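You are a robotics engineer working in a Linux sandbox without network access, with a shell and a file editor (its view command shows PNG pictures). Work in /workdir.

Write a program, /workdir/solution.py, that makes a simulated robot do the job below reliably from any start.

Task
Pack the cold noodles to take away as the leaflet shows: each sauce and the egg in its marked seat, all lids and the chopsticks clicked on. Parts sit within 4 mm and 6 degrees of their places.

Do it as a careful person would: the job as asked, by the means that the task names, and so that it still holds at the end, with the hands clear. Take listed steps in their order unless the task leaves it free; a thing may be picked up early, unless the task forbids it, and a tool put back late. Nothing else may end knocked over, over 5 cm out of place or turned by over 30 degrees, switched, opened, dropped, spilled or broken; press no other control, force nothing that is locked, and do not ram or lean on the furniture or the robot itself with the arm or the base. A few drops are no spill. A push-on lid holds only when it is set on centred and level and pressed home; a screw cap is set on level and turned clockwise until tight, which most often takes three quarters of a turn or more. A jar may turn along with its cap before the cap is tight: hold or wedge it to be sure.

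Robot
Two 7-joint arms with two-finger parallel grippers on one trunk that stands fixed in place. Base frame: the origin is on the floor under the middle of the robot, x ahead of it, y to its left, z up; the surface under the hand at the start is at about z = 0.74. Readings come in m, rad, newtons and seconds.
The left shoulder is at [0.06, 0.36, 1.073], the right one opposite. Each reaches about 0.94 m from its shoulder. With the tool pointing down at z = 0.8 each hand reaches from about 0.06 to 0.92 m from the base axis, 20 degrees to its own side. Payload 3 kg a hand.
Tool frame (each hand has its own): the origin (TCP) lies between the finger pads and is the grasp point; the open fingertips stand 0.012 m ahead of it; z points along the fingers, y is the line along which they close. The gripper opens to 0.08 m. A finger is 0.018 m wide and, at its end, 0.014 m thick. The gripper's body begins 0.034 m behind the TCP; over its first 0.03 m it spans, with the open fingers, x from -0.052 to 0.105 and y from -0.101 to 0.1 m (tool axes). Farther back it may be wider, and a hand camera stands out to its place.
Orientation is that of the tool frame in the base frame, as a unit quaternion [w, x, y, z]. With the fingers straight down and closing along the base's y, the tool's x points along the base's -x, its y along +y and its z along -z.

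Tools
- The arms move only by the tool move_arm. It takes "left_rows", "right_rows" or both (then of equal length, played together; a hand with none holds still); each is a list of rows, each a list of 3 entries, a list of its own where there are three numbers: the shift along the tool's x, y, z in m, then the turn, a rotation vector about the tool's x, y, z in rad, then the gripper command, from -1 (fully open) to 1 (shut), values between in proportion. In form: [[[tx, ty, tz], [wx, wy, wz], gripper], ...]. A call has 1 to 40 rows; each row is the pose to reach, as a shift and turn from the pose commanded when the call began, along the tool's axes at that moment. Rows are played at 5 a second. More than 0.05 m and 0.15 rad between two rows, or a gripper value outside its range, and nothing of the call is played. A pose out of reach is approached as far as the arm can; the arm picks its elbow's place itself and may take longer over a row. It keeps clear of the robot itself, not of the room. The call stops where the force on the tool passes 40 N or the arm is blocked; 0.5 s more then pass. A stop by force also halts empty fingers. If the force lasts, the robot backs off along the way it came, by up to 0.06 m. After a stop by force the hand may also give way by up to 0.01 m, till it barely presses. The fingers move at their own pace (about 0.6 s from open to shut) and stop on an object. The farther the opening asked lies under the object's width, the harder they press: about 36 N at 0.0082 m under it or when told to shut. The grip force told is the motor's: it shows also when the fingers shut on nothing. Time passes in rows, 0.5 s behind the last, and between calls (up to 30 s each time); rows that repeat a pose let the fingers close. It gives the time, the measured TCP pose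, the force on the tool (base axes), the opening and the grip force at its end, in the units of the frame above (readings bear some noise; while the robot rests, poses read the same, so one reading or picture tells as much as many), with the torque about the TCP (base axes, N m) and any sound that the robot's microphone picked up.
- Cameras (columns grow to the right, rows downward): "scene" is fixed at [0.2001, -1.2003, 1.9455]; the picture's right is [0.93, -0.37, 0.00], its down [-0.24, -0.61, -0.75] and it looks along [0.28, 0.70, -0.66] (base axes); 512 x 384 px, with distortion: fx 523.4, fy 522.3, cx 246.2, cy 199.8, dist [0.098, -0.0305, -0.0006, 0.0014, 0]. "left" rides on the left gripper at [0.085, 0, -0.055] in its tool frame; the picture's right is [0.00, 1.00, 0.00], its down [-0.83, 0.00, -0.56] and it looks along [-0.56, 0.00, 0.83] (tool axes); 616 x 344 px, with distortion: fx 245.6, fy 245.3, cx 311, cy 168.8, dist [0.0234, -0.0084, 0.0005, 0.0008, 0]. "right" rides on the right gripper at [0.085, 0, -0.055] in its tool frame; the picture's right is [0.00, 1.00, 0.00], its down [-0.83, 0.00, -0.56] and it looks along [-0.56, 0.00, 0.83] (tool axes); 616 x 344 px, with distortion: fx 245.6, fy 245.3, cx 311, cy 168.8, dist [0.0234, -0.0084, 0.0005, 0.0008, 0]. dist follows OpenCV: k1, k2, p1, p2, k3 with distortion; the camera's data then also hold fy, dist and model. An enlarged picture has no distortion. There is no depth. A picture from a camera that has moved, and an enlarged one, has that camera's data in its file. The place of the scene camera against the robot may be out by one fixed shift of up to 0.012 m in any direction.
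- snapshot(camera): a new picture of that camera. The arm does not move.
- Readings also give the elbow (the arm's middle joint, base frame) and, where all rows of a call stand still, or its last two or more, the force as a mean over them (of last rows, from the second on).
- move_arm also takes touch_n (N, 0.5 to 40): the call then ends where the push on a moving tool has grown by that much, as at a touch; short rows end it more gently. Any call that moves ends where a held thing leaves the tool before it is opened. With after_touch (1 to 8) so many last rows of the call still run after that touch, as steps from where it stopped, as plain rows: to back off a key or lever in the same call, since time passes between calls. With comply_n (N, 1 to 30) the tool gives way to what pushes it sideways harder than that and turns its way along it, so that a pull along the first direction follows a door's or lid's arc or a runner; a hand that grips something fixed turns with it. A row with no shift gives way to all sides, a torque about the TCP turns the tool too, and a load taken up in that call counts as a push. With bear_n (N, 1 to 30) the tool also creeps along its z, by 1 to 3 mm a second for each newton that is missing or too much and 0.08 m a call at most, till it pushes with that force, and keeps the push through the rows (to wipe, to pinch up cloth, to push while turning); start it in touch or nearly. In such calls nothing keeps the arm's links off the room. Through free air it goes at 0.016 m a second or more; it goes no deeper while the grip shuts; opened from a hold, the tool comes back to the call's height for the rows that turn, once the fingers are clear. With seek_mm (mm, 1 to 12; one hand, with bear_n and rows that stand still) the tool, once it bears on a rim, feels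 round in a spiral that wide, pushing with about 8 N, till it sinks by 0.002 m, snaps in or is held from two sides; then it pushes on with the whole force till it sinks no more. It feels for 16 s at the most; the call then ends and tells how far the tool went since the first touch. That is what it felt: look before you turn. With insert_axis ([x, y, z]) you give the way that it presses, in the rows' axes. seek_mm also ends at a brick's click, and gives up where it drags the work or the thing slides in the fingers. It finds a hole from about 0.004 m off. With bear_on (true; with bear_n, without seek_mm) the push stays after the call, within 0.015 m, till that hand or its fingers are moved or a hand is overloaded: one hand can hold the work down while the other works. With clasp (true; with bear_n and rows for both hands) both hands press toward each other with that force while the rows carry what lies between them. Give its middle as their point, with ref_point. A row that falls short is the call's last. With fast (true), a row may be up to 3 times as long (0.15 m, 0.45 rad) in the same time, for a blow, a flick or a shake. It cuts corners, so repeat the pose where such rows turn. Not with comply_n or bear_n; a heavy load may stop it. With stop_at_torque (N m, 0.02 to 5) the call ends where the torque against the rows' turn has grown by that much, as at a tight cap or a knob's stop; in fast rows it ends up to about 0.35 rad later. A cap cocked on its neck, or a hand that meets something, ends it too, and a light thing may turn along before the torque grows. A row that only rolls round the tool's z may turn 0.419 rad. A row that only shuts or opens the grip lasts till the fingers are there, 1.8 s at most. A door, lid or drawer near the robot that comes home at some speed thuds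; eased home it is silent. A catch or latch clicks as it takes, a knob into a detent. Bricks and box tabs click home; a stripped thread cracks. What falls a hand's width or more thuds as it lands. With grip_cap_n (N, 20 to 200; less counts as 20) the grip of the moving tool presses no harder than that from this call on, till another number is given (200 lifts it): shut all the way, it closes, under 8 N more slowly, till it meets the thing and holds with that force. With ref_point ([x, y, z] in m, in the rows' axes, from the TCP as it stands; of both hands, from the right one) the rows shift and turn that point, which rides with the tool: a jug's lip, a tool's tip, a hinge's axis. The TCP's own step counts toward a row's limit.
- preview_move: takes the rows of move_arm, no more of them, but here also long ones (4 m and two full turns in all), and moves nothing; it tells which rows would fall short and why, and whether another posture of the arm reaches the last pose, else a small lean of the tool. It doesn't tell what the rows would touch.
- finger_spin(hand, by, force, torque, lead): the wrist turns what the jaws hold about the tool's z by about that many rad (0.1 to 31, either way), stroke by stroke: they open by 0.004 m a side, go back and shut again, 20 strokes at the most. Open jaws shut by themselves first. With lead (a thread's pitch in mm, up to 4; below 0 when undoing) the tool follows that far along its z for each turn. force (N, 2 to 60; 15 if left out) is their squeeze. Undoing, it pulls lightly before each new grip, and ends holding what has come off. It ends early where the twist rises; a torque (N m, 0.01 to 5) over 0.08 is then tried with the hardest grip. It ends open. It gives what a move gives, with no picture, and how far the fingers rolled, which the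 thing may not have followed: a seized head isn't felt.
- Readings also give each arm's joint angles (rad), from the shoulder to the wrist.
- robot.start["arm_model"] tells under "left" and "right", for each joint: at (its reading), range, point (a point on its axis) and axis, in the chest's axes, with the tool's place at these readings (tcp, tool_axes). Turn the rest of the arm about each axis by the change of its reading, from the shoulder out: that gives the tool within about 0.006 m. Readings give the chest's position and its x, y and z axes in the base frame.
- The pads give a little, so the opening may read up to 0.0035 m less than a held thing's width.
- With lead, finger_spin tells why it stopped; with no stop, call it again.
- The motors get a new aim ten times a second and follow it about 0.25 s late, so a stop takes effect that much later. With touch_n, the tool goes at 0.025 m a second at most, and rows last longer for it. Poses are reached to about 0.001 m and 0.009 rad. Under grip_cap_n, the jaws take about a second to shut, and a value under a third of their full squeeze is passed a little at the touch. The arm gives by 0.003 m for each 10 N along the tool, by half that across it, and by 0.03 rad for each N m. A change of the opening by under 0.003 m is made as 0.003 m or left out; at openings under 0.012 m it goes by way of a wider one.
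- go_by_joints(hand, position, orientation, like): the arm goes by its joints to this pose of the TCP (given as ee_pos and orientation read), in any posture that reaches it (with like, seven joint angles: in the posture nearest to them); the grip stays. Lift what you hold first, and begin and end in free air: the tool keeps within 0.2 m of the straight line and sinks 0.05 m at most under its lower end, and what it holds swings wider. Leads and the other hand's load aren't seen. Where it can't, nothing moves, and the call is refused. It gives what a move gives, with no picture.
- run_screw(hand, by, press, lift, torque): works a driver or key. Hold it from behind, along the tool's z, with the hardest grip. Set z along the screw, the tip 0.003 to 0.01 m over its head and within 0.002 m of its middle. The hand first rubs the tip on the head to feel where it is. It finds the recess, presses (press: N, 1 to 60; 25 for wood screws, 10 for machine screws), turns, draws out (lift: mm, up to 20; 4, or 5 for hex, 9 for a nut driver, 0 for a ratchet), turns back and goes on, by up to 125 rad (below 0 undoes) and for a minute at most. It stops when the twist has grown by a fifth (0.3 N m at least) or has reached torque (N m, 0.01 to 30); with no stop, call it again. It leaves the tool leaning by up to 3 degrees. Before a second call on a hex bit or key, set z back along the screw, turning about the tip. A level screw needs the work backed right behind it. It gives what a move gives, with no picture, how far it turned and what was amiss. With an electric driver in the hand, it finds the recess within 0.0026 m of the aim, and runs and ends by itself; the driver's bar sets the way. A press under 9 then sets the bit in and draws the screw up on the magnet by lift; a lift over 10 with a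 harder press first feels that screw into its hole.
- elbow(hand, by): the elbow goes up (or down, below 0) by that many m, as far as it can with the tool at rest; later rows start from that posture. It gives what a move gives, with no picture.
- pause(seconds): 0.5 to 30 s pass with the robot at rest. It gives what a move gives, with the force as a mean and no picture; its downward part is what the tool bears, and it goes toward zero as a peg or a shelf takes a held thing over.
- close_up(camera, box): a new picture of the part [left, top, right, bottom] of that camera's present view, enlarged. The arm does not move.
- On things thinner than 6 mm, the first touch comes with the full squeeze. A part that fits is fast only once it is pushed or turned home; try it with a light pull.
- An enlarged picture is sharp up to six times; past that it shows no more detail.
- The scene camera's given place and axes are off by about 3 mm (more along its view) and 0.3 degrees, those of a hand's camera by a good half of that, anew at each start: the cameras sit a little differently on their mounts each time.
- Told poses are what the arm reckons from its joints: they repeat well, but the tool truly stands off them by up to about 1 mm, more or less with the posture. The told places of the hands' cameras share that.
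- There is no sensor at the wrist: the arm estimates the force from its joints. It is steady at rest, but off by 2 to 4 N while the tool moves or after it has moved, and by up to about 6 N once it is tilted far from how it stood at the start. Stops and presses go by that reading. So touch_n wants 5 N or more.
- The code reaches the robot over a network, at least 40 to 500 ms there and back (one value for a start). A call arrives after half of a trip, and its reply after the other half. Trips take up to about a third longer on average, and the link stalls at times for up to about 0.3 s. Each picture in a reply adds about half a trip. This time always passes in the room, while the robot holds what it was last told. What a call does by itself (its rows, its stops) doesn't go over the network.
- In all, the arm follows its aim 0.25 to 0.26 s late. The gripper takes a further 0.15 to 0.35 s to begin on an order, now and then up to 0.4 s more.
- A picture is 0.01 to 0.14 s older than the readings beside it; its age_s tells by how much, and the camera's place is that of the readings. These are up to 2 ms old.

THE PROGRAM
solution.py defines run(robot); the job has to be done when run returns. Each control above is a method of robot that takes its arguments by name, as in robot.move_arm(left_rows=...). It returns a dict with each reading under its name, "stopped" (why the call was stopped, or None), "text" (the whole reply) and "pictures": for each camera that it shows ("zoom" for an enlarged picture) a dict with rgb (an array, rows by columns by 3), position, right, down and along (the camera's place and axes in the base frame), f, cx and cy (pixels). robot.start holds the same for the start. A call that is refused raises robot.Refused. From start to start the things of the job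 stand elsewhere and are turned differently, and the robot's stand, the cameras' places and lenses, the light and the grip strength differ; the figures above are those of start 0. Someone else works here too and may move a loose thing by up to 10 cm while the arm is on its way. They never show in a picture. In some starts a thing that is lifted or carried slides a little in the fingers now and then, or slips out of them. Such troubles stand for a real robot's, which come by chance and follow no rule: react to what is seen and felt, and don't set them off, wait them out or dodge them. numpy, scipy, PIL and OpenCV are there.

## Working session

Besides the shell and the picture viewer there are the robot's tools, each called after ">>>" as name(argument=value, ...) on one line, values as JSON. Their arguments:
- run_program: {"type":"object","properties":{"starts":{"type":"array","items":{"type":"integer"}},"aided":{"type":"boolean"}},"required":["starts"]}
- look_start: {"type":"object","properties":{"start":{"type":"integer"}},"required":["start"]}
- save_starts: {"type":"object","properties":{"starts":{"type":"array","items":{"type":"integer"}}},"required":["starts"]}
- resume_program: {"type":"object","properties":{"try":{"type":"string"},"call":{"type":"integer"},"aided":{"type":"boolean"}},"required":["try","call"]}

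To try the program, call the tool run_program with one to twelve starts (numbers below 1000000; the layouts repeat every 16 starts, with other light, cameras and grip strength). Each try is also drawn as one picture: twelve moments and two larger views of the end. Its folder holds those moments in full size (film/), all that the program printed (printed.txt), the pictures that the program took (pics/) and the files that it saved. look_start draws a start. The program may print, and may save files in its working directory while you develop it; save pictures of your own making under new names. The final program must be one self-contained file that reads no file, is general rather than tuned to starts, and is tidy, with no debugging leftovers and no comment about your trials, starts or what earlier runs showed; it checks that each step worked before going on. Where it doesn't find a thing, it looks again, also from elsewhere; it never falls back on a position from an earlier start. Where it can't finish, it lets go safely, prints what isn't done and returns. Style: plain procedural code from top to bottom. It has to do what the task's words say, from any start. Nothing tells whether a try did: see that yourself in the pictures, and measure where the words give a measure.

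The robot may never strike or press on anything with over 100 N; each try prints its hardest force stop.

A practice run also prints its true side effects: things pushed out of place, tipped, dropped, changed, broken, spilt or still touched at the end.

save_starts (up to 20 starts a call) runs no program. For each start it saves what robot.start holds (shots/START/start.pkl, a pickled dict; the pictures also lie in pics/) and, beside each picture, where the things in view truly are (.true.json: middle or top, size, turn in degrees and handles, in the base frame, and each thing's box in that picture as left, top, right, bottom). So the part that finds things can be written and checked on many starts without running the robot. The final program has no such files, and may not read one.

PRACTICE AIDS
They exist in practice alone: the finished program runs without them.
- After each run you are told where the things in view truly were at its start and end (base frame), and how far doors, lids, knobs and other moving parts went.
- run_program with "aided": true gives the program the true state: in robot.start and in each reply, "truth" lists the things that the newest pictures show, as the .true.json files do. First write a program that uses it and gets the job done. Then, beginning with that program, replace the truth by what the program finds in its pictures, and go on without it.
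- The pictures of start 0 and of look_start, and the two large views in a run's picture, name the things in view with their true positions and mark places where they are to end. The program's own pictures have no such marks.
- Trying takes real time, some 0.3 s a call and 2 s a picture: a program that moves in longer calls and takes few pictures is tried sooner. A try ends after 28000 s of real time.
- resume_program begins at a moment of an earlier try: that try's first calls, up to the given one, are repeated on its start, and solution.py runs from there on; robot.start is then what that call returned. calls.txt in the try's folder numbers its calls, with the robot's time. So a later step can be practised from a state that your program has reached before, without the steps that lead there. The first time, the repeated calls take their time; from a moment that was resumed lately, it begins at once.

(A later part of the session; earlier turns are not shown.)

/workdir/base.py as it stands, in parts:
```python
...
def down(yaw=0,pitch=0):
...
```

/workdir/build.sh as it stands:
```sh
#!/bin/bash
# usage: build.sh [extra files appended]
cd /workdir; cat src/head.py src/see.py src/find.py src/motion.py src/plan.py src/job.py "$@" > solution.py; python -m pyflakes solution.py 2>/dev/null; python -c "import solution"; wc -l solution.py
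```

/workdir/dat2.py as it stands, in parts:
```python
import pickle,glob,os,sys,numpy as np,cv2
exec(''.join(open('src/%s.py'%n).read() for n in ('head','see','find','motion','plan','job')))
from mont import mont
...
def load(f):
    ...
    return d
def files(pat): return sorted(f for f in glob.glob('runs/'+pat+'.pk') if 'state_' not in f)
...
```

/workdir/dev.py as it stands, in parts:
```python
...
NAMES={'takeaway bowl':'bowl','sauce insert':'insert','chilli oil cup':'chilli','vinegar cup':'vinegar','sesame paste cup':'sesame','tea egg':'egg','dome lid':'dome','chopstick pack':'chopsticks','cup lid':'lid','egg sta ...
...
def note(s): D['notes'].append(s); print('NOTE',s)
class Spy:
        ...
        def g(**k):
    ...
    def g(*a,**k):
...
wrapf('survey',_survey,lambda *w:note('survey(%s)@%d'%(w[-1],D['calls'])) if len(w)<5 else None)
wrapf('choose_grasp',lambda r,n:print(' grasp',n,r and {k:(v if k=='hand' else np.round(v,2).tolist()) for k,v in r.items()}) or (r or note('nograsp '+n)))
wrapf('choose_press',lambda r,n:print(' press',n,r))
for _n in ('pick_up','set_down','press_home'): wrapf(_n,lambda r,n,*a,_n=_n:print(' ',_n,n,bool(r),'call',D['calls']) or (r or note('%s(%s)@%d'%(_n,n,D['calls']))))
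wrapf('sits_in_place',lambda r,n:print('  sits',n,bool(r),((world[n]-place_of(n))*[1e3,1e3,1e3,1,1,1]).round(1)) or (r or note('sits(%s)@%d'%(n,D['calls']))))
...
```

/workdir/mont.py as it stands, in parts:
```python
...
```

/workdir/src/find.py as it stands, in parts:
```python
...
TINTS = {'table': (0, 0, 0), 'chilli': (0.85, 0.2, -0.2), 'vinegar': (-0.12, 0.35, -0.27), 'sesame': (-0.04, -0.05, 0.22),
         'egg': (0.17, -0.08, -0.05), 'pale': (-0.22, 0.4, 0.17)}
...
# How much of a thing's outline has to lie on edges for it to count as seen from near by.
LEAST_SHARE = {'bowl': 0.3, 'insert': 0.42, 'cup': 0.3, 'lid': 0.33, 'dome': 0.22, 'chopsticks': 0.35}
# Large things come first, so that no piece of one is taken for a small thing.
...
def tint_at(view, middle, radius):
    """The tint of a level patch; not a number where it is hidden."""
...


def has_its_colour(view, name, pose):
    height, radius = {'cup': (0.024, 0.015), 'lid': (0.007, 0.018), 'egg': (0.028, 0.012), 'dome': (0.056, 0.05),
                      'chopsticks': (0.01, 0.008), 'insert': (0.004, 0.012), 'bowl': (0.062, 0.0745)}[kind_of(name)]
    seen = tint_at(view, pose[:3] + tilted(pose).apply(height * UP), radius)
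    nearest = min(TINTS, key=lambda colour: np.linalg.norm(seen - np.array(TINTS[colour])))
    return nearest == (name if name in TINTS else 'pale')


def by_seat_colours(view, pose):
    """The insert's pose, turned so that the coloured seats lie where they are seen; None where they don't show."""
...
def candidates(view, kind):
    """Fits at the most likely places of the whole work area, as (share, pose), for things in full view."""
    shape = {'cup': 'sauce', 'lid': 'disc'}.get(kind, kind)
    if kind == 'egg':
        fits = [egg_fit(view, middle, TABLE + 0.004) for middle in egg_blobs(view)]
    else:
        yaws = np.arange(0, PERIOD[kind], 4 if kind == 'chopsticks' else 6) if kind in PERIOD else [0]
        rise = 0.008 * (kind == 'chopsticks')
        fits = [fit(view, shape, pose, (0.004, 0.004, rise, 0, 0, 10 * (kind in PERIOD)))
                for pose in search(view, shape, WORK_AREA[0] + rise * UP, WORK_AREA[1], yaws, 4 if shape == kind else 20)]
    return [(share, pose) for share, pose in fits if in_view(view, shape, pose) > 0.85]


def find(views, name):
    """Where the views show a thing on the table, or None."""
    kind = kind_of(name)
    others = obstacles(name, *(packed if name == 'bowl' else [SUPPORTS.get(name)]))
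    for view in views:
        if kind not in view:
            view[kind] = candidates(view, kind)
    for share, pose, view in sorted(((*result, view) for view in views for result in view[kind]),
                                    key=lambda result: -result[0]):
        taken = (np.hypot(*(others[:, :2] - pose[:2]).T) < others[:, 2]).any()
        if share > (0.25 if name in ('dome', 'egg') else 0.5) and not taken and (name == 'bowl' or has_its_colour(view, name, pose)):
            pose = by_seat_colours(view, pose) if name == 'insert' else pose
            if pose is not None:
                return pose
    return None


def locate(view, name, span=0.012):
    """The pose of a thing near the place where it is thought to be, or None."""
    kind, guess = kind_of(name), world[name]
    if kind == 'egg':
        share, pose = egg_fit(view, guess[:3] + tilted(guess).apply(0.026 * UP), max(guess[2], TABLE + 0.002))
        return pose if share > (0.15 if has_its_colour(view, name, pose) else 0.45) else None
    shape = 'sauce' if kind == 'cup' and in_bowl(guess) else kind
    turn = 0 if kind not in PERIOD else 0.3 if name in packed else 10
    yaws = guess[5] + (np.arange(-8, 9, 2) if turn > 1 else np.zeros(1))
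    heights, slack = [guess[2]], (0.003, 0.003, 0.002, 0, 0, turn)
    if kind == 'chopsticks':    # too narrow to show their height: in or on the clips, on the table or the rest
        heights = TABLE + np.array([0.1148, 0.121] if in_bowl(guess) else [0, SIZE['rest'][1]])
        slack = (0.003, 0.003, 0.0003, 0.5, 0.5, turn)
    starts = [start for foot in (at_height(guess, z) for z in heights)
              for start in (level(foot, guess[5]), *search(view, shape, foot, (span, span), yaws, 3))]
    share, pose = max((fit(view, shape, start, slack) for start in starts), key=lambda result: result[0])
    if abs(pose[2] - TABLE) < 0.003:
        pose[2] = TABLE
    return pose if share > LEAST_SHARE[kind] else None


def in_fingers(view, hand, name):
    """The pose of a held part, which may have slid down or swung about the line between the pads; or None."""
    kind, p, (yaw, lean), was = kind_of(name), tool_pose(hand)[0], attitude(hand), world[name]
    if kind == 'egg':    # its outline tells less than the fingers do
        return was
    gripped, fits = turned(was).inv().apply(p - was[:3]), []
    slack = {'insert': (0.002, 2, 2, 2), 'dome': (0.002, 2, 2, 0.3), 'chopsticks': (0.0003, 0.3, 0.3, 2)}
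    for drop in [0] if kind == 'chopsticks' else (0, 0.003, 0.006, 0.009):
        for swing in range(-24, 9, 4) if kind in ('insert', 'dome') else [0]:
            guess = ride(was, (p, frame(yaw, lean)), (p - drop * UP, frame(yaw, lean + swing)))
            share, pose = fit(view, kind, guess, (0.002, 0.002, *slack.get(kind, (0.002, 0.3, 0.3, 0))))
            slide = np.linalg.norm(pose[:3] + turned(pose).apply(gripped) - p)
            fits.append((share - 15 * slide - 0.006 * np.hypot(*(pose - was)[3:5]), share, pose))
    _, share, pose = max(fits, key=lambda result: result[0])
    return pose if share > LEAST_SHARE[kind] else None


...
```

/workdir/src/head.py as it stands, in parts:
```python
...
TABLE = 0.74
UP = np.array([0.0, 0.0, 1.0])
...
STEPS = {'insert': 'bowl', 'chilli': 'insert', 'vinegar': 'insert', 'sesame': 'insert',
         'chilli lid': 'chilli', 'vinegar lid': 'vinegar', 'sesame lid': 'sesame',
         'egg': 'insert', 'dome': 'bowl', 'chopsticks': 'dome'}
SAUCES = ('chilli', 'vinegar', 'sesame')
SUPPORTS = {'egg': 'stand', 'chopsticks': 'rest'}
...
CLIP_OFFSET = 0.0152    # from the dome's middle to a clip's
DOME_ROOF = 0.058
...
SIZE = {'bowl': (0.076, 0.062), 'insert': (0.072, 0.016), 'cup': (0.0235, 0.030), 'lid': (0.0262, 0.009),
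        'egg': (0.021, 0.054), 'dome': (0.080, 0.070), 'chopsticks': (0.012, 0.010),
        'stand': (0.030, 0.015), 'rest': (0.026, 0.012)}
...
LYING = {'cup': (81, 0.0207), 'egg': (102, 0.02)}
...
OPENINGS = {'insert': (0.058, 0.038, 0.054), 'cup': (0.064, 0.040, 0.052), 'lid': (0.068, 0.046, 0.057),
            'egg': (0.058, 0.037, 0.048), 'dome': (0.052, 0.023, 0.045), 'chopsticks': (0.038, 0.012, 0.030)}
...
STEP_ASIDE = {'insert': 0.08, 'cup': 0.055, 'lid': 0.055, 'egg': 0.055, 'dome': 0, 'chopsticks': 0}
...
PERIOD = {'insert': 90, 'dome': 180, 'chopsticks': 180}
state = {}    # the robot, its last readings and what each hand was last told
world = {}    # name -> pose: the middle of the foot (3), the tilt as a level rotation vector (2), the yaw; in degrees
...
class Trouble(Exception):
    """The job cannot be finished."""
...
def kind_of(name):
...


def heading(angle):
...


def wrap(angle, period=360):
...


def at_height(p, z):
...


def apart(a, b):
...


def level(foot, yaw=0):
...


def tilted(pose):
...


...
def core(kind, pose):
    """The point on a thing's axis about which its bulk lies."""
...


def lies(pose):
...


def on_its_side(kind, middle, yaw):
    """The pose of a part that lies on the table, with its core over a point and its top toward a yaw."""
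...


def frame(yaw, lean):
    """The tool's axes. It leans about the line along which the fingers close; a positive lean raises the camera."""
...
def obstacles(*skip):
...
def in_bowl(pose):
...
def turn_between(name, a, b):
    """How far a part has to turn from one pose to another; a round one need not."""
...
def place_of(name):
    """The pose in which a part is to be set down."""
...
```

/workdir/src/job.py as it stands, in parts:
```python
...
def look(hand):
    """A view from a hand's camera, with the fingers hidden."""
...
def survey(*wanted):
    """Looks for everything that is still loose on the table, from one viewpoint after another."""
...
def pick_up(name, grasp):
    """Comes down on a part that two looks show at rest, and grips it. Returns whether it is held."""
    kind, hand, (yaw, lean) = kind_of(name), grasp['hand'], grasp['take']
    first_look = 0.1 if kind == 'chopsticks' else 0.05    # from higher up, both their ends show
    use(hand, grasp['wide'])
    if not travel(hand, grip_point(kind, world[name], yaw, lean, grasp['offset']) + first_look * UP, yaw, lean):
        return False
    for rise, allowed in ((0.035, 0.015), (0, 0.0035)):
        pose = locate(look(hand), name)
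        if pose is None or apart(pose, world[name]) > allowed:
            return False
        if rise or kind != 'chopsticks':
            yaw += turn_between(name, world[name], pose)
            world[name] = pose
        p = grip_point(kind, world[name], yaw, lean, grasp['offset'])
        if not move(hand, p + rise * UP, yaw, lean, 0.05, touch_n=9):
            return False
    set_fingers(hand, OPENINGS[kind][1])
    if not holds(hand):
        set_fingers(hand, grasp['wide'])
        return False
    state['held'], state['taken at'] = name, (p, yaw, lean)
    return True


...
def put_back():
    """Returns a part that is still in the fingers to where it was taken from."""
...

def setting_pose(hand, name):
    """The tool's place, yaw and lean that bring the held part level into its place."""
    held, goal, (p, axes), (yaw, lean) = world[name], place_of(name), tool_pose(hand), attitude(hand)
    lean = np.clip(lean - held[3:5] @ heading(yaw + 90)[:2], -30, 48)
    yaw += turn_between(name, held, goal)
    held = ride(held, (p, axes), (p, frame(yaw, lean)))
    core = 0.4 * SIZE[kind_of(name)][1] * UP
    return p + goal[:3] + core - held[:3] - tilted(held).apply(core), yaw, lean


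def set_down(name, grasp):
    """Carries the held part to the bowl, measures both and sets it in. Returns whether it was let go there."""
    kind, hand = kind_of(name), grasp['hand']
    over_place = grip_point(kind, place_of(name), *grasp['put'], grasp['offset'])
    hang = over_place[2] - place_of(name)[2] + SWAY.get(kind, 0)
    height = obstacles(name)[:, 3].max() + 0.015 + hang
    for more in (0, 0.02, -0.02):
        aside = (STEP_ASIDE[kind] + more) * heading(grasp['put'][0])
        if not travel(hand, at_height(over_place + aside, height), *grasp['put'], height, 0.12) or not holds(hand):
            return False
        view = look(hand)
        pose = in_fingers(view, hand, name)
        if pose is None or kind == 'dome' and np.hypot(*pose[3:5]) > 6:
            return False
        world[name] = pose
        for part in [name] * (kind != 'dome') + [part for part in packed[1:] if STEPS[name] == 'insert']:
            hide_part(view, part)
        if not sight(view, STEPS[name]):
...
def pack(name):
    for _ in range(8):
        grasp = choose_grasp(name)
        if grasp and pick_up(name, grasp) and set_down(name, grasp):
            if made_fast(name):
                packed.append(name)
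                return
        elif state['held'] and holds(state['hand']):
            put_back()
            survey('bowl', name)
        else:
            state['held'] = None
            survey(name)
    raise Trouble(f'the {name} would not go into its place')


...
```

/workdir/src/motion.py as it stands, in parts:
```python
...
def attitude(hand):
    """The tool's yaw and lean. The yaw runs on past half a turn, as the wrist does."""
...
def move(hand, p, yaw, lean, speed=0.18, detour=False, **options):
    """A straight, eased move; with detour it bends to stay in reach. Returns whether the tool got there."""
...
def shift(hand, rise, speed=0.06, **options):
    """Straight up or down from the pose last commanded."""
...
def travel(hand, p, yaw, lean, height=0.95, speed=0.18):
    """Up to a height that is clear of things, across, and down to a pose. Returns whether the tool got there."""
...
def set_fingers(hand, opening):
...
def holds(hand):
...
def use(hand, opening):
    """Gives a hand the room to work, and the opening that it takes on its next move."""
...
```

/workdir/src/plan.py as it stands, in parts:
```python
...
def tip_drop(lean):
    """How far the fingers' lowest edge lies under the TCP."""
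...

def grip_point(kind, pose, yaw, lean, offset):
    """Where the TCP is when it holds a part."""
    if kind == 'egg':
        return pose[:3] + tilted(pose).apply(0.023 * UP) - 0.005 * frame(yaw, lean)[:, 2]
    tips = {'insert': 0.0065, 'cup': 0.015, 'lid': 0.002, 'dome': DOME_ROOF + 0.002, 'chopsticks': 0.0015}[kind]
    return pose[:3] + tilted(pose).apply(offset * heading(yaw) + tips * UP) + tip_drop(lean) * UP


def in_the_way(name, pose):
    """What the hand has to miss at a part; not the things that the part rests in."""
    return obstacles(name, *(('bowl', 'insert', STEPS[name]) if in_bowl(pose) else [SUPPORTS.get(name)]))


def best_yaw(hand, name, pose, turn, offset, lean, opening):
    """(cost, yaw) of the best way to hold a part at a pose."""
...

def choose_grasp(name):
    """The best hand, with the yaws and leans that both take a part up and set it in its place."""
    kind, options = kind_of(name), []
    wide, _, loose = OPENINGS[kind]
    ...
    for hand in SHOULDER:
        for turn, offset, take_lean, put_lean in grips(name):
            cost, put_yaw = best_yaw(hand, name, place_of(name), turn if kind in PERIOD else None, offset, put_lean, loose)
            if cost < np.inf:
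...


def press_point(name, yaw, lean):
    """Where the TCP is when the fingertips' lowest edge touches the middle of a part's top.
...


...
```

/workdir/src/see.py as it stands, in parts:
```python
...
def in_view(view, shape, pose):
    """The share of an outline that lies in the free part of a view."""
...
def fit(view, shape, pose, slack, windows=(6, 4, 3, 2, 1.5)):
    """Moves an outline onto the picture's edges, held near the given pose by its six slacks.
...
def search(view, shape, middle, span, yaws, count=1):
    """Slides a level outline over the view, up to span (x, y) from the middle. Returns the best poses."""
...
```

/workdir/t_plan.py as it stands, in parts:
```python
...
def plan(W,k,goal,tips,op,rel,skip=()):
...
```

View /workdir/v/k1.png

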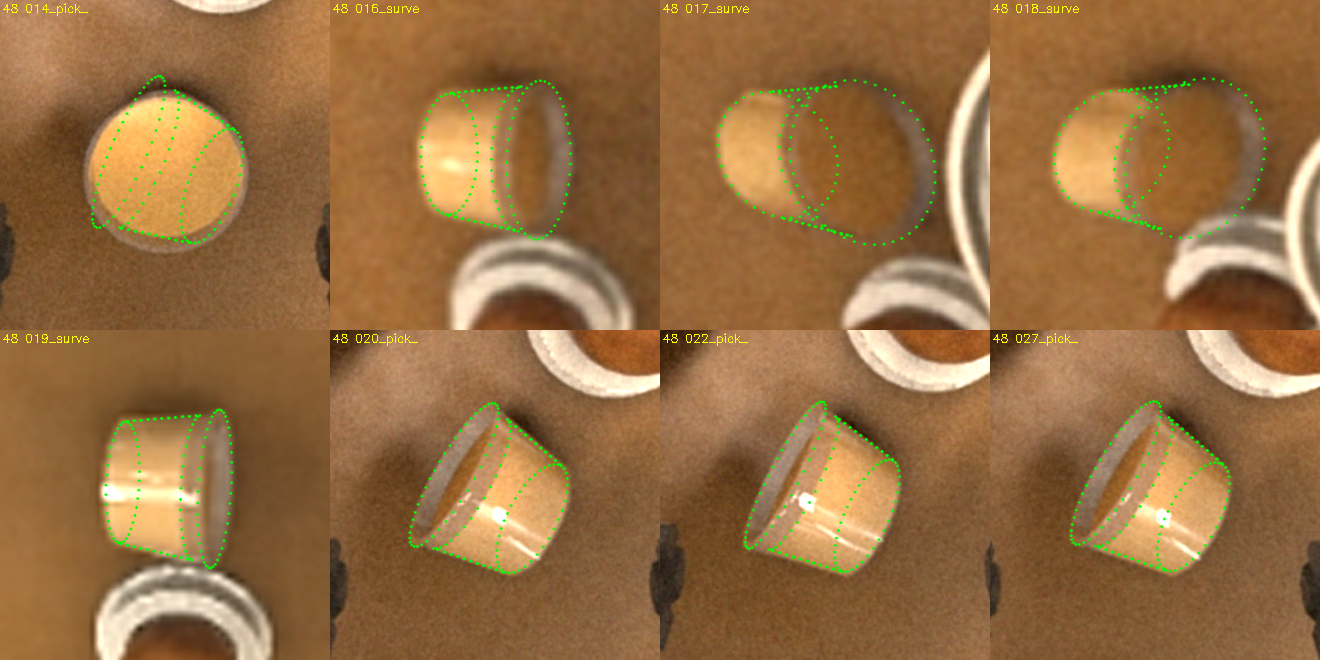

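```bash
cd /workdir && cat > ed.py <<'E'
def sub(f,a,b,n=1):
    f='src/%s.py'%f; s=open(f).read(); assert s.count(a)>=1,(f,a); assert n==0 or s.count(a)==1,(f,a,s.count(a)); open(f,'w').write(s.replace(a,b))
def fn(f,name,new):
    import re
    f='src/%s.py'%f; s=open(f).read(); m=re.search(r'^def %s\(.*?(?=\n\n\n|\Z)'%name,s,re.S|re.M); assert m,name
    tail='\n' if m.end()==len(s) else ''
    open(f,'w').write(s[:m.start()]+new.strip('\n')+tail+s[m.end():])
E
python - <<'E'
from ed import *
fn('find','has_its_colour','''
def has_its_colour(view, name, pose):
    height, radius = {'cup': (0.024, 0.015), 'lid': (0.007, 0.018), 'egg': (0.028, 0.012), 'dome': (0.056, 0.05),
                      'chopsticks': (0.01, 0.008), 'insert': (0.004, 0.012), 'bowl': (0.062, 0.0745)}[kind_of(name)]
    seen = tint_at(view, *((core(kind_of(name), pose), 0.01) if lies(pose) else (pose[:3] + height * UP, radius)))
    nearest = min(TINTS, key=lambda colour: np.linalg.norm(seen - np.array(TINTS[colour])))
    return nearest == (name if name in TINTS else 'pale')
''')
fn('find','egg_fit','''
def on_sight(view, point, z):
    """Where the line of sight to a point has a height."""
    return point + (view['position'] - point) * (z - point[2]) / (view['position'][2] - point[2])


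def fallen_fit(view, kind, point):
    """The best fit of a cup or an egg that lies on its side near the line of sight to a point."""
    fits = []
    for yaw in range(0, 360, 30):
        pose = on_its_side(kind, on_sight(view, point, TABLE + LYING[kind][1]), yaw)
        for windows in ((9, 6, 4), (4, 3, 2, 1.5)):
            share, pose = fit(view, {'cup': 'fallen cup'}.get(kind, kind), pose, (0.004, 0.004, 0.0005, 10, 10, 0), windows)
            pose = on_its_side(kind, core(kind, pose), np.degrees(np.arctan2(-pose[3], pose[4])))
        fits.append((share, pose))
    return max(fits, key=lambda result: result[0])


def egg_fit(view, point, standing_height):
    """The best fit of an egg near the line of sight to a point. Off its stand and the bowl, it may lie."""
    foot = on_sight(view, point, standing_height + 0.026) - 0.026 * UP
    fits = [fit(view, 'egg', level(foot + [x, y, 0]), (0.004, 0.004, 0.002, 0, 0, 0), (9, 6, 4, 2, 1.5))
            for x in (-0.006, 0, 0.006) for y in (-0.006, 0, 0.006)]
    if apart(foot, world.get('stand', foot)) > 0.015 and not in_bowl(foot):
        fits.append(fallen_fit(view, 'egg', point))
    return max(fits, key=lambda result: result[0])
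''')
sub('find','''    return [(share, pose) for share, pose in fits if in_view(view, shape, pose) > 0.85]''','''    if kind == 'cup':
        fits += [fallen_fit(view, kind, core(kind, pose)) for share, pose in fits
                 if share < 0.7 and any(has_its_colour(view, sauce, pose) for sauce in SAUCES)]
    return [(share, pose) for share, pose in fits if in_view(view, shape, pose) > 0.85]''')
sub('find','''    if kind == 'egg':
        share, pose = egg_fit(view, guess[:3] + tilted(guess).apply(0.026 * UP), max(guess[2], TABLE + 0.002))
        return pose if share > (0.15 if has_its_colour(view, name, pose) else 0.45) else None
''','''    if kind == 'egg' or lies(guess):
        point = core(kind, guess)
        share, pose = fallen_fit(view, kind, point) if lies(guess) else egg_fit(view, point, guess[2])
        return pose if share > (LEAST_SHARE[kind] if has_its_colour(view, name, pose) else 0.45) else None
''')
sub('find',"'lid': 0.33, 'dome'","'lid': 0.33, 'egg': 0.15, 'dome'")
sub('find',"""    if kind == 'egg':    # its outline tells less than the fingers do
""","""    if kind == 'egg' or np.hypot(*was[3:5]) > 25:    # such outlines tell less than the fingers do
""")
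# plan
fn('plan','grips','''
def grips(name, goal):
    """The ways to hold a part: the hand's yaw against it (None for any), how far off its middle, and the leans
    at which it is taken up and set down. A part that lies is raised by the change of lean."""
    kind, leans = kind_of(name), range(-15 if name == 'chopsticks' else 5, 50, 5)
    if lies(world[name]) and not lies(goal):
        return [(0, 0, lean, lean - LYING[kind][0]) for lean in (40, 45, 50)]
    turns, offsets = {'insert': ((45, 135, 225, 315), [0.0025]), 'dome': ((90, 270), [CLIP_OFFSET]),
                      'chopsticks': ((0, 180), (0.032, 0.042, 0.08))}.get(kind, ((0, 180) if lies(goal) else [None], [0]))
    return [(turn, offset, lean, lean) for turn in turns for offset in offsets for lean in leans]
''')
fn('plan','grip_point','''
def grip_point(kind, pose, yaw, lean, offset):
    """Where the TCP is when it holds a part."""
    if kind == 'egg':
        return pose[:3] + tilted(pose).apply((0.026 if lies(pose) or lean < 0 else 0.023) * UP) - 0.005 * frame(yaw, lean)[:, 2]
    if lies(pose):
        return pose[:3] + tilted(pose).apply(0.029 * UP)
    tips = {'insert': 0.0065, 'cup': 0.015, 'lid': 0.002, 'dome': DOME_ROOF + 0.002, 'chopsticks': 0.0015}[kind]
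    return pose[:3] + tilted(pose).apply(offset * heading(yaw) + tips * UP) + tip_drop(lean) * UP
''')
sub('plan',"(('bowl', 'insert', STEPS[name]) if in_bowl(pose)","(('insert', STEPS[name]) if in_bowl(pose)")
sub('plan','''def choose_grasp(name):
    """The best hand, with the yaws and leans that both take a part up and set it in its place."""''','''def choose_grasp(name, goal):
    """The best hand, with the yaws and leans that both take a part up and set it down in a pose."""''')
sub('plan',"in grips(name):","in grips(name, goal):")
sub('plan',"""            cost, put_yaw = best_yaw(hand, name, place_of(name), turn if kind in PERIOD else None, offset, put_lean, loose)""",
"""            cost, put_yaw = best_yaw(hand, name, goal, turn if kind in PERIOD or lies(goal) else None, offset, put_lean, loose)""")
sub('plan','''def press_point(''','''def roomy_spot(name):
    """The point of the table's near side that is farthest from all else."""
    things = obstacles(name)
    spots = [np.array([x, y, TABLE]) for x in (0.62, 0.65, 0.68) for y in np.arange(-0.3, 0.31, 0.02)]
    return max(spots, key=lambda spot: (np.hypot(*(things[:, :2] - spot[:2] + [0.02, 0]).T) - things[:, 2]).min())


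def press_point(''')
# job
sub('job',"if pose is None or apart(pose, world[name]) > allowed:","if pose is None or apart(core(kind, pose), core(kind, world[name])) > allowed:")
sub('job','''def setting_pose(''','''def lay_ready(name):
    """Moves a fallen part to where there is room to raise it, with its top toward the robot."""
    kind = kind_of(name)
    goal = on_its_side(kind, roomy_spot(name), 180)
    grasp = choose_grasp(name, goal)
    if grasp and pick_up(name, grasp):
        yaw, lean = attitude(grasp['hand'])
        cost, yaw = best_yaw(grasp['hand'], name, goal, wrap(yaw - world[name][5]), 0, lean, grasp['wide'])
        if cost < np.inf:
            state['taken at'] = grip_point(kind, goal, yaw, lean, 0), yaw, lean
        put_back()


def setting_pose(''')
sub('job',"""    lean = np.clip(lean - held[3:5] @ heading(yaw + 90)[:2], -30, 48)""","""    lean = min(48, lean - held[3:5] @ heading(yaw + 90)[:2])""")
sub('job',"""    core = 0.4 * SIZE[kind_of(name)][1] * UP
    return p + goal[:3] + core - held[:3] - tilted(held).apply(core), yaw, lean""","""    return p + core(kind_of(name), goal) - core(kind_of(name), held), yaw, lean""")
sub('job',"""    for more in (0, 0.02, -0.02):
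        aside = (STEP_ASIDE[kind] + more) * heading(grasp['put'][0])
        if not travel(hand, at_height(over_place + aside, height), *grasp['put'], height, 0.12) or not holds(hand):
""","""    to_look = grasp['put'][0], grasp['put'][1] if grasp['put'][1] > -20 else 5
    for more in (0, 0.02, -0.02):
        aside = (STEP_ASIDE[kind] + more) * heading(to_look[0])
        if not travel(hand, at_height(over_place + aside, height), *to_look, height, 0.12) or not holds(hand):
""")
sub('job',"""        grasp = choose_grasp(name)
""","""        if lies(world[name]):
            lay_ready(name)
        grasp = choose_grasp(name, place_of(name))
""")
E
sed -i "s/wrapf('choose_grasp',lambda r,n:/wrapf('choose_grasp',lambda r,n,*a:/" dev.py
sed -i "s/^wrapf('choose_press'/wrapf('lay_ready',lambda r,n:note('lay(%s)@%d'%(n,D['calls'])))\n&/" dev.py
cat > k4.py <<'E'
# survey regression: does any upright cup/egg get found lying, or is anything lost?
from dat2 import *
import time
n=bad=0; t0=time.time(); up=[];ly=[]
for f in files('03[15]_start*/*survey*'):
    d=load(f); v=d['view']
    C=candidates(v,'cup')
    for name in SAUCES:
        for t in things(d,name):
            if t['tilt']>5 or t['centre'][2]>.77: continue
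            c=np.array(t['centre'])
            u=max([s for s,p in C if not lies(p) and apart(p,c)<.008],default=0); l=max([s for s,p in C if lies(p) and apart(core('cup',p),c)<.03 and has_its_colour(v,name,p)],default=0)
            up.append(u)
            if l>max(u,.5): print(f,name,round(u,2),round(l,2))
    for s,p in C:
        if lies(p) and s>.5:
            for name in SAUCES:
                if has_its_colour(v,name,p): 
                    near=[NAMES.get(t['name']) for t in d['truth'] if apart(t['centre'],p)<t['size'][0]/2+.025]
                    ly.append((f[5:-10],name,round(s,2),near))
    n+=1
print(n,(time.time()-t0)/n,np.percentile(up,[1,5,10,25,50]))
for l in ly: print(l)
E
python k4.py
```

```text
runs/031_start40/001_survey.pk vinegar 0.58 0.81
runs/035_start47/001_survey.pk vinegar 0.6 0.82
runs/035_start52/001_survey.pk vinegar 0.6 0.8
83 0.5560823836958552 [0.5591 0.6419 0.814  0.8837 0.9767]
('031_start34/001', 'vinegar', np.float64(0.55), ['vinegar'])
('031_start35/002', 'sesame', np.float64(0.65), ['bowl'])
('031_start35/002', 'sesame', np.float64(0.62), ['bowl'])
('031_start35/003', 'sesame', np.float64(0.69), ['bowl'])
('031_start36/024', 'vinegar', np.float64(0.64), [])
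('031_start38/001', 'vinegar', np.float64(0.6), ['insert'])
('031_start38/011', 'vinegar', np.float64(0.56), ['bowl', 'insert', 'chilli'])
('031_start38/011', 'sesame', np.float64(0.61), ['bowl', 'insert', 'chilli'])
('031_start38/011', 'sesame', np.float64(0.55), ['bowl', 'insert', 'chilli'])
('031_start39/001', 'vinegar', np.float64(0.59), ['insert'])
('031_start39/001', 'chilli', np.float64(0.54), ['insert'])
('031_start39/001', 'sesame', np.float64(0.56), ['insert'])
('031_start40/001', 'vinegar', np.float64(0.65), ['insert'])
('031_start40/001', 'chilli', np.float64(0.58), ['insert'])
('031_start40/001', 'vinegar', np.float64(0.81), ['vinegar'])
('031_start41/001', 'vinegar', np.float64(0.59), ['insert'])
('031_start41/017', 'vinegar', np.float64(0.52), ['bowl', 'insert'])
('031_start41/017', 'sesame', np.float64(0.67), ['bowl', 'insert', 'chilli'])
('031_start41/017', 'sesame', np.float64(0.59), ['bowl', 'insert'])
('031_start42/001', 'chilli', np.float64(0.55), ['insert'])
('031_start45/001', 'sesame', np.float64(0.53), ['insert'])
('031_start45/050', 'chilli', np.float64(0.62), [])
('031_start45/050', 'chilli', np.float64(0.5), [])
('031_start45/051', 'chilli', np.float64(0.52), [])
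('031_start45/053', 'chilli', np.float64(0.6), [])
('031_start45/053', 'chilli', np.float64(0.56), [])
('035_start43/001', 'sesame', np.float64(0.55), ['insert'])
('035_start43/004', 'vinegar', np.float64(0.58), ['insert'])
('035_start43/007', 'vinegar', np.float64(0.58), ['insert'])
('035_start43/007', 'sesame', np.float64(0.53), ['insert'])
('035_start44/001', 'sesame', np.float64(0.57), ['insert'])
('035_start46/024', 'vinegar', np.float64(0.53), ['bowl', 'insert', 'vinegar'])
('035_start47/001', 'vinegar', np.float64(0.82), ['vinegar'])
('035_start48/001', 'vinegar', np.float64(0.53), ['vinegar'])
('035_start48/016', 'sesame', np.float64(0.79), ['sesame'])
('035_start48/017', 'sesame', np.float64(0.55), ['bowl', 'insert', 'chilli'])
('035_start48/017', 'sesame', np.float64(0.53), ['bowl', 'insert', 'chopsticks'])
('035_start48/017', 'sesame', np.float64(0.58), ['bowl', 'insert'])
('035_start48/018', 'vinegar', np.float64(0.54), [])
('035_start48/018', 'sesame', np.float64(0.56), ['bowl', 'insert', 'chilli', 'vinegar'])
('035_start48/018', 'chilli', np.float64(0.53), ['bowl', 'insert'])
('035_start48/018', 'sesame', np.float64(0.6), ['bowl', 'insert', 'chilli', 'vinegar'])
('035_start48/019', 'sesame', np.float64(0.62), ['bowl', 'insert'])
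('035_start48/019', 'sesame', np.float64(0.63), ['bowl', 'insert', 'chilli'])
('035_start48/019', 'vinegar', np.float64(0.54), ['bowl', 'insert', 'chilli', 'vinegar'])
('035_start48/021', 'sesame', np.float64(0.57), ['bowl', 'insert', 'chilli'])
('035_start48/021', 'sesame', np.float64(0.78), ['sesame'])
('035_start48/021', 'sesame', np.float64(0.61), ['bowl', 'insert'])
('035_start48/023', 'sesame', np.float64(0.76), ['sesame'])
('035_start48/024', 'sesame', np.float64(0.58), ['bowl', 'insert', 'chilli'])
('035_start48/024', 'sesame', np.float64(0.54), ['bowl', 'insert', 'chilli'])
('035_start48/025', 'sesame', np.float64(0.56), ['bowl', 'insert', 'chilli', 'vinegar'])
('035_start48/025', 'vinegar', np.float64(0.55), [])
('035_start48/025', 'chilli', np.float64(0.56), ['bowl', 'insert'])
('035_start48/025', 'sesame', np.float64(0.52), ['bowl', 'insert', 'chilli', 'vinegar'])
('035_start48/026', 'sesame', np.float64(0.63), ['bowl', 'insert', 'chilli'])
('035_start48/026', 'sesame', np.float64(0.62), ['bowl', 'insert'])
('035_start48/026', 'vinegar', np.float64(0.53), ['bowl', 'insert', 'vinegar'])
('035_start48/028', 'sesame', np.float64(0.55), ['bowl', 'insert', 'chilli'])
('035_start48/028', 'sesame', np.float64(0.75), ['sesame'])
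('035_start48/029', 'sesame', np.float64(0.58), ['bowl', 'insert', 'chilli'])
('035_start48/029', 'sesame', np.float64(0.51), ['bowl', 'insert'])
('035_start48/030', 'vinegar', np.float64(0.54), [])
('035_start48/030', 'sesame', np.float64(0.6), ['bowl', 'insert', 'chilli', 'vinegar'])
('035_start48/030', 'chilli', np.float64(0.53), [])
('035_start48/030', 'sesame', np.float64(0.56), ['bowl', 'insert', 'chilli'])
('035_start48/031', 'sesame', np.float64(0.65), ['bowl', 'insert', 'chilli'])
('035_start48/031', 'sesame', np.float64(0.65), ['bowl', 'insert', 'chilli'])
('035_start48/033', 'sesame', np.float64(0.77), ['sesame'])
('035_start48/035', 'sesame', np.float64(0.78), ['sesame'])
('035_start48/036', 'sesame', np.float64(0.56), ['bowl', 'insert', 'chilli'])
('035_start48/036', 'sesame', np.float64(0.51), ['bowl', 'insert', 'chopsticks'])
('035_start48/036', 'chilli', np.float64(0.51), ['bowl', 'insert', 'chilli'])
('035_start48/036', 'sesame', np.float64(0.54), ['bowl', 'insert'])
('035_start48/037', 'vinegar', np.float64(0.53), [])
('035_start48/037', 'sesame', np.float64(0.56), ['bowl', 'insert', 'chilli', 'vinegar'])
('035_start48/037', 'chilli', np.float64(0.53), ['bowl', 'insert'])
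('035_start48/037', 'sesame', np.float64(0.56), ['bowl', 'insert', 'chilli', 'vinegar'])
('035_start48/038', 'sesame', np.float64(0.63), ['bowl', 'insert', 'chilli'])
('035_start48/038', 'sesame', np.float64(0.61), ['bowl', 'insert'])
('035_start48/038', 'sesame', np.float64(0.6), ['bowl', 'insert'])
('035_start48/040', 'sesame', np.float64(0.79), ['sesame'])
('035_start48/042', 'sesame', np.float64(0.77), ['sesame'])
('035_start48/042', 'sesame', np.float64(0.56), ['bowl', 'insert', 'chilli'])
('035_start48/043', 'sesame', np.float64(0.56), ['bowl', 'insert', 'chilli'])
('035_start48/043', 'sesame', np.float64(0.53), ['bowl', 'insert', 'chilli'])
('035_start48/044', 'vinegar', np.float64(0.55), [])
('035_start48/044', 'sesame', np.float64(0.61), ['bowl', 'insert', 'chilli', 'vinegar'])
('035_start48/044', 'chilli', np.float64(0.51), [])
('035_start48/044', 'sesame', np.float64(0.57), ['bowl', 'insert', 'chilli', 'vinegar'])
('035_start48/045', 'sesame', np.float64(0.55), ['bowl', 'insert', 'chilli'])
('035_start48/045', 'sesame', np.float64(0.6), ['bowl', 'insert', 'chilli'])
('035_start49/001', 'vinegar', np.float64(0.56), ['insert'])
('035_start49/001', 'chilli', np.float64(0.55), ['insert'])
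('035_start49/001', 'vinegar', np.float64(0.53), ['vinegar'])
('035_start49/007', 'sesame', np.float64(0.55), ['bowl', 'insert'])
('035_start49/007', 'vinegar', np.float64(0.7), ['bowl', 'insert'])
('035_start49/007', 'vinegar', np.float64(0.58), ['bowl', 'insert'])
('035_start49/007', 'vinegar', np.float64(0.52), ['vinegar'])
('035_start50/001', 'sesame', np.float64(0.54), ['insert'])
('035_start51/012', 'vinegar', np.float64(0.68), ['bowl', 'insert'])
('035_start51/012', 'sesame', np.float64(0.64), ['bowl', 'insert', 'chilli'])
('035_start51/012', 'chilli', np.float64(0.55), [])
('035_start51/012', 'vinegar', np.float64(0.54), ['vinegar'])
('035_start52/001', 'vinegar', np.float64(0.8), ['vinegar'])
('035_start52/001', 'sesame', np.float64(0.59), ['insert'])
('035_start55/001', 'sesame', np.float64(0.58), ['insert'])
('035_start55/001', 'sesame', np.float64(0.52), ['insert'])
('035_start58/001', 'vinegar', np.float64(0.63), ['insert'])
('035_start58/023', 'sesame', np.float64(0.51), ['bowl', 'insert', 'chilli', 'lid'])
('035_start58/023', 'vinegar', np.float64(0.51), ['bowl', 'insert', 'vinegar'])
('035_start58/023', 'sesame', np.float64(0.52), ['bowl', 'insert', 'sesame'])
('035_start61/001', 'sesame', np.float64(0.61), ['insert'])
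('035_start61/003', 'vinegar', np.float64(0.57), ['insert'])
('035_start61/003', 'sesame', np.float64(0.55), ['insert'])
('035_start61/003', 'chilli', np.float64(0.55), ['insert'])
('035_start61/003', 'sesame', np.float64(0.56), ['insert'])
('035_start61/003', 'sesame', np.float64(0.53), ['insert'])
('035_start61/006', 'vinegar', np.float64(0.55), ['insert'])
('035_start61/006', 'sesame', np.float64(0.6), ['insert'])
('035_start61/006', 'chilli', np.float64(0.52), ['insert'])
('035_start61/006', 'sesame', np.float64(0.51), ['insert'])
('035_start61/006', 'sesame', np.float64(0.53), ['insert'])
('035_start61/023', 'sesame', np.float64(0.55), ['bowl', 'insert', 'chilli'])
('035_start61/023', 'sesame', np.float64(0.55), ['bowl', 'insert', 'chilli'])
```

```bash
cd /workdir && cat > k5.py <<'E'
from dat2 import *
R=[]
for f in files('03[15]_start*/*pick_up*'):
    d=pickle.load(open(f,'rb'))
    if d['name'] not in SAUCES: continue
    d=load(f); v=d['view']; name=d['name']; g=world[name]
    if in_bowl(g): continue
    t=nearest(d,name); moved=t is None or apart(t['centre'],g)>.015
    starts=[level(g[:3]),*search(v,'cup',g[:3],(.012,.012),[0],3)]
    u,pu=max((fit(v,'cup',s,(.003,.003,.002,0,0,0)) for s in starts),key=lambda r:r[0])
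    l,pl=fallen_fit(v,'cup',core('cup',g))
    R.append((u,l,name,'moved' if moved else 'lies' if t['tilt']>45 else 'up',f[5:-11],has_its_colour(v,name,pl)))
for c in ('up','lies','moved'):
    for n in SAUCES:
        r=[x for x in R if x[3]==c and x[2]==n]
        if r: print(c,n,len(r),'u',np.percentile([x[0] for x in r],[0,10,50,100]).round(2),'l',np.percentile([x[1] for x in r],[0,50,90,100]).round(2),'l-u',np.percentile([x[1]-x[0] for x in r],[0,50,90,100]).round(2))
E
time python k5.py
```

```text
up chilli 48 u [0.55 0.68 0.82 0.93] l [0.22 0.34 0.37 0.43] l-u [-0.61 -0.48 -0.36 -0.24]
up vinegar 50 u [0.58 0.69 0.77 0.92] l [0.26 0.33 0.38 0.43] l-u [-0.6  -0.44 -0.35 -0.23]
up sesame 52 u [0.63 0.65 0.72 0.86] l [0.26 0.32 0.36 0.39] l-u [-0.5  -0.41 -0.35 -0.31]
lies sesame 7 u [0.22 0.22 0.24 0.27] l [0.41 0.44 0.5  0.54] l-u [0.18 0.2  0.25 0.27]
moved chilli 1 u [0.11 0.11 0.11 0.11] l [0.17 0.17 0.17 0.17] l-u [0.07 0.07 0.07 0.07]
moved vinegar 1 u [0.08 0.08 0.08 0.08] l [0.14 0.14 0.14 0.14] l-u [0.06 0.06 0.06 0.06]
real	0m25.518s
user	0m24.955s
sys	0m0.376s
```

```bash
cd /workdir && python - <<'E'
from ed import *
fn('find','find','''
def find(views, name):
    """Where the views show a thing on the table, or None. From afar, a cup is rather taken to stand than to lie."""
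    kind = kind_of(name)
    others = obstacles(name, *(packed if name == 'bowl' else [SUPPORTS.get(name)]))
    for view in views:
        if kind not in view:
            view[kind] = candidates(view, kind)
    for share, pose, view in sorted(((*result, view) for view in views for result in view[kind]),
                                    key=lambda result: (kind == 'cup' and lies(result[1])) - result[0]):
        least = 0.25 if name in ('dome', 'egg') else 0.68 if lies(pose) else 0.5
        taken = (np.hypot(*(others[:, :2] - pose[:2]).T) < others[:, 2]).any()
        if share > least and not taken and (name == 'bowl' or has_its_colour(view, name, pose)):
            pose = by_seat_colours(view, pose) if name == 'insert' else pose
            if pose is not None:
                return pose
    return None
''')
sub('find','''    kind, guess = kind_of(name), world[name]
    if kind == 'egg' or lies(guess):
        point = core(kind, guess)
        share, pose = fallen_fit(view, kind, point) if lies(guess) else egg_fit(view, point, guess[2])
''','''    kind, middle = kind_of(name), core(kind_of(name), world[name])
    guess = level(at_height(middle, TABLE)) if lies(world[name]) else world[name]
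    if kind == 'egg':
        share, pose = egg_fit(view, middle, guess[2])
''')
sub('find','''    share, pose = max((fit(view, shape, start, slack) for start in starts), key=lambda result: result[0])
    if abs(''','''    fits = [fit(view, shape, start, slack) for start in starts]
    if shape == 'cup':
        fits.append(fallen_fit(view, kind, middle))
    share, pose = max(fits, key=lambda result: result[0])
    if abs(''')
fn('plan','choose_grasp','''
def roomy_spot(name):
    """The point of the table's near side that is farthest from all else."""
    things = obstacles(name)
    spots = [np.array([x, y, TABLE]) for x in (0.62, 0.65, 0.68) for y in np.arange(-0.3, 0.31, 0.02)]
    return max(spots, key=lambda spot: (np.hypot(*(things[:, :2] - spot[:2] + [0.02, 0]).T) - things[:, 2]).min())


def choose_grasp(name):
    """The best hand, with the yaws and leans that both take a part up and set it in its place; or None.
    A fallen part that can't be raised as it lies is first laid where there is room, its top toward the robot."""
    kind, options, goals = kind_of(name), [], [place_of(name)]
    wide, _, loose = OPENINGS[kind]
    wide = loose + 0.003 if in_bowl(world[name]) else wide
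    if lies(world[name]):
        goals.append(on_its_side(kind, roomy_spot(name), 180))
    for hand, goal in ((hand, goal) for hand in SHOULDER for goal in goals):
        for turn, offset, take_lean, put_lean in grips(name, goal):
            put_turn = turn if kind in PERIOD or lies(goal) else None
            cost, put_yaw = best_yaw(hand, name, goal, put_turn, offset, put_lean, loose)
            if cost < np.inf:
                more, take_yaw = best_yaw(hand, name, world[name], turn, offset, take_lean, wide)
                cost += more + ((take_lean - 20) / 35) ** 2 + 15 * offset + 4 * lies(goal)
                options.append({'cost': cost, 'hand': hand, 'goal': goal, 'offset': offset, 'wide': wide,
                                'take': (take_yaw, take_lean), 'put': (put_yaw, put_lean)})
    best = min(options, key=lambda option: option['cost'], default={'cost': np.inf})
    return best if best['cost'] < np.inf else None
''')
s=open('src/plan.py').read(); i=s.rindex('def roomy_spot'); j=s.index('def press_point'); open('src/plan.py','w').write(s[:i]+s[j:])
fn('job','pick_up','''
def go_over(name):
    """Goes over a part and measures it. Returns a grasp that suits how it stands or lies, or None."""
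    kind = kind_of(name)
    rise = 0.1 if kind == 'chopsticks' else 0.05    # from higher up, both their ends show
    for _ in range(2):
        grasp, was = choose_grasp(name), world[name]
        if grasp is None:
            return None
        hand, (yaw, lean) = grasp['hand'], grasp['take']
        use(hand, grasp['wide'])
        if not travel(hand, grip_point(kind, was, yaw, lean, grasp['offset']) + rise * UP, yaw, lean):
            return None
        pose = locate(look(hand), name)
        if pose is None or apart(core(kind, pose), core(kind, was)) > 0.015:
            return None
        world[name] = pose
        if lies(pose) == lies(was) and not (lies(pose) and abs(wrap(pose[5] - was[5])) > 15):
            return {**grasp, 'take': (yaw + turn_between(name, was, pose), lean)}
    return None


def pick_up(name, grasp):
    """Comes down on a part, if a second look shows it at rest, and grips it. Returns whether it is held."""
    kind, hand, (yaw, lean), was = kind_of(name), grasp['hand'], grasp['take'], world[name]
    if not move(hand, grip_point(kind, was, yaw, lean, grasp['offset']) + 0.035 * UP, yaw, lean, 0.05, touch_n=9):
        return False
    pose = locate(look(hand), name)
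    if pose is None or apart(pose, was) > 0.0035:
        return False
    if kind != 'chopsticks':
        world[name], yaw = pose, yaw + turn_between(name, was, pose)
    p = grip_point(kind, world[name], yaw, lean, grasp['offset'])
    if not move(hand, p, yaw, lean, 0.05, touch_n=9):
        return False
    set_fingers(hand, OPENINGS[kind][1])
    if not holds(hand):
        set_fingers(hand, grasp['wide'])
        return False
    state['held'], state['taken at'] = name, (p, yaw, lean)
    if lies(grasp['goal']):
        state['taken at'] = grip_point(kind, grasp['goal'], *grasp['put'], 0), *grasp['put']
    return True
''')
s=open('src/job.py').read(); i=s.index('def lay_ready'); j=s.index('def setting_pose'); open('src/job.py','w').write(s[:i]+s[j:])
sub('job',"""        if lies(world[name]):
            lay_ready(name)
        grasp = choose_grasp(name, place_of(name))
        if grasp and pick_up(name, grasp) and set_down(name, grasp):
""","""        grasp = go_over(name)
        if grasp and pick_up(name, grasp) and not lies(grasp['goal']) and set_down(name, grasp):
""")
E
sed -i "/^wrapf('lay_ready'/d; s/for _n in ('pick_up','set_down','press_home')/for _n in ('go_over','pick_up','set_down','press_home')/" dev.py
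cat > tx.py <<'E'

def topple(name, rng):
    """Development: lays a part on its side near where it stands, in a chance direction."""
    kind=kind_of(name); was=world[name].copy()
    for _ in range(200):
        spot=at_height(was,TABLE)+rng.uniform(0.055 if kind=='egg' else 0,0.08 if kind=='egg' else .04)*heading(rng.uniform(0,360))
        T=obstacles(name)
        if (np.hypot(*(T[:,:2]-spot[:2]).T)-T[:,2]).min()<0.03: continue
        goal=on_its_side(kind,spot,rng.uniform(0,360)); opts=[]
        for hand in SHOULDER:
            for tl,pl,turn in ((45,-25,180),(40,-30,180),(-15,45,0),(-25,40,0)):
                if kind=='egg' and tl<0: tl-=8
                c1,y1=best_yaw(hand,name,was,None,0,tl,OPENINGS[kind][0]); c2,y2=best_yaw(hand,name,goal+[0,0,.004,0,0,0],turn,0,pl,OPENINGS[kind][0])
                opts.append((c1+c2,hand,y1,tl,y2,pl))
        c,hand,y1,tl,y2,pl=min(opts)
        if c<6: break
    else: note('no topple'); return
    use(hand,OPENINGS[kind][0]); p=grip_point(kind,was,y1,tl,0)
    travel(hand,p+.03*UP,y1,tl); move(hand,p,y1,tl,.05,touch_n=9); set_fingers(hand,OPENINGS[kind][1])
    p=grip_point(kind,goal,y2,pl,0)+.004*UP
    travel(hand,p+.03*UP,y2,pl,speed=.12); move(hand,p,y2,pl,.03,touch_n=7); set_fingers(hand,OPENINGS[kind][0]); shift(hand,.05)
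    note('topple %s %s dir %d'%(name[:3],spot[:2].round(2),goal[5]))
    survey(name)
_pack0=pack
def pack(name):
    seed=int(abs(state['robot'].start['left_ee_pos'][0])*1e4+state['mount']['left'][0]*1e7)
    if name in ('egg',SAUCES[seed%3]): topple(name,np.random.default_rng(seed+len(name)))
    _pack0(name)
    if name=='egg': raise Trouble('test over')
STEPS={k:v for k,v in STEPS.items() if 'lid' not in k}
E
./build.sh dev.py tx.py
```

```text
1128 solution.py
```

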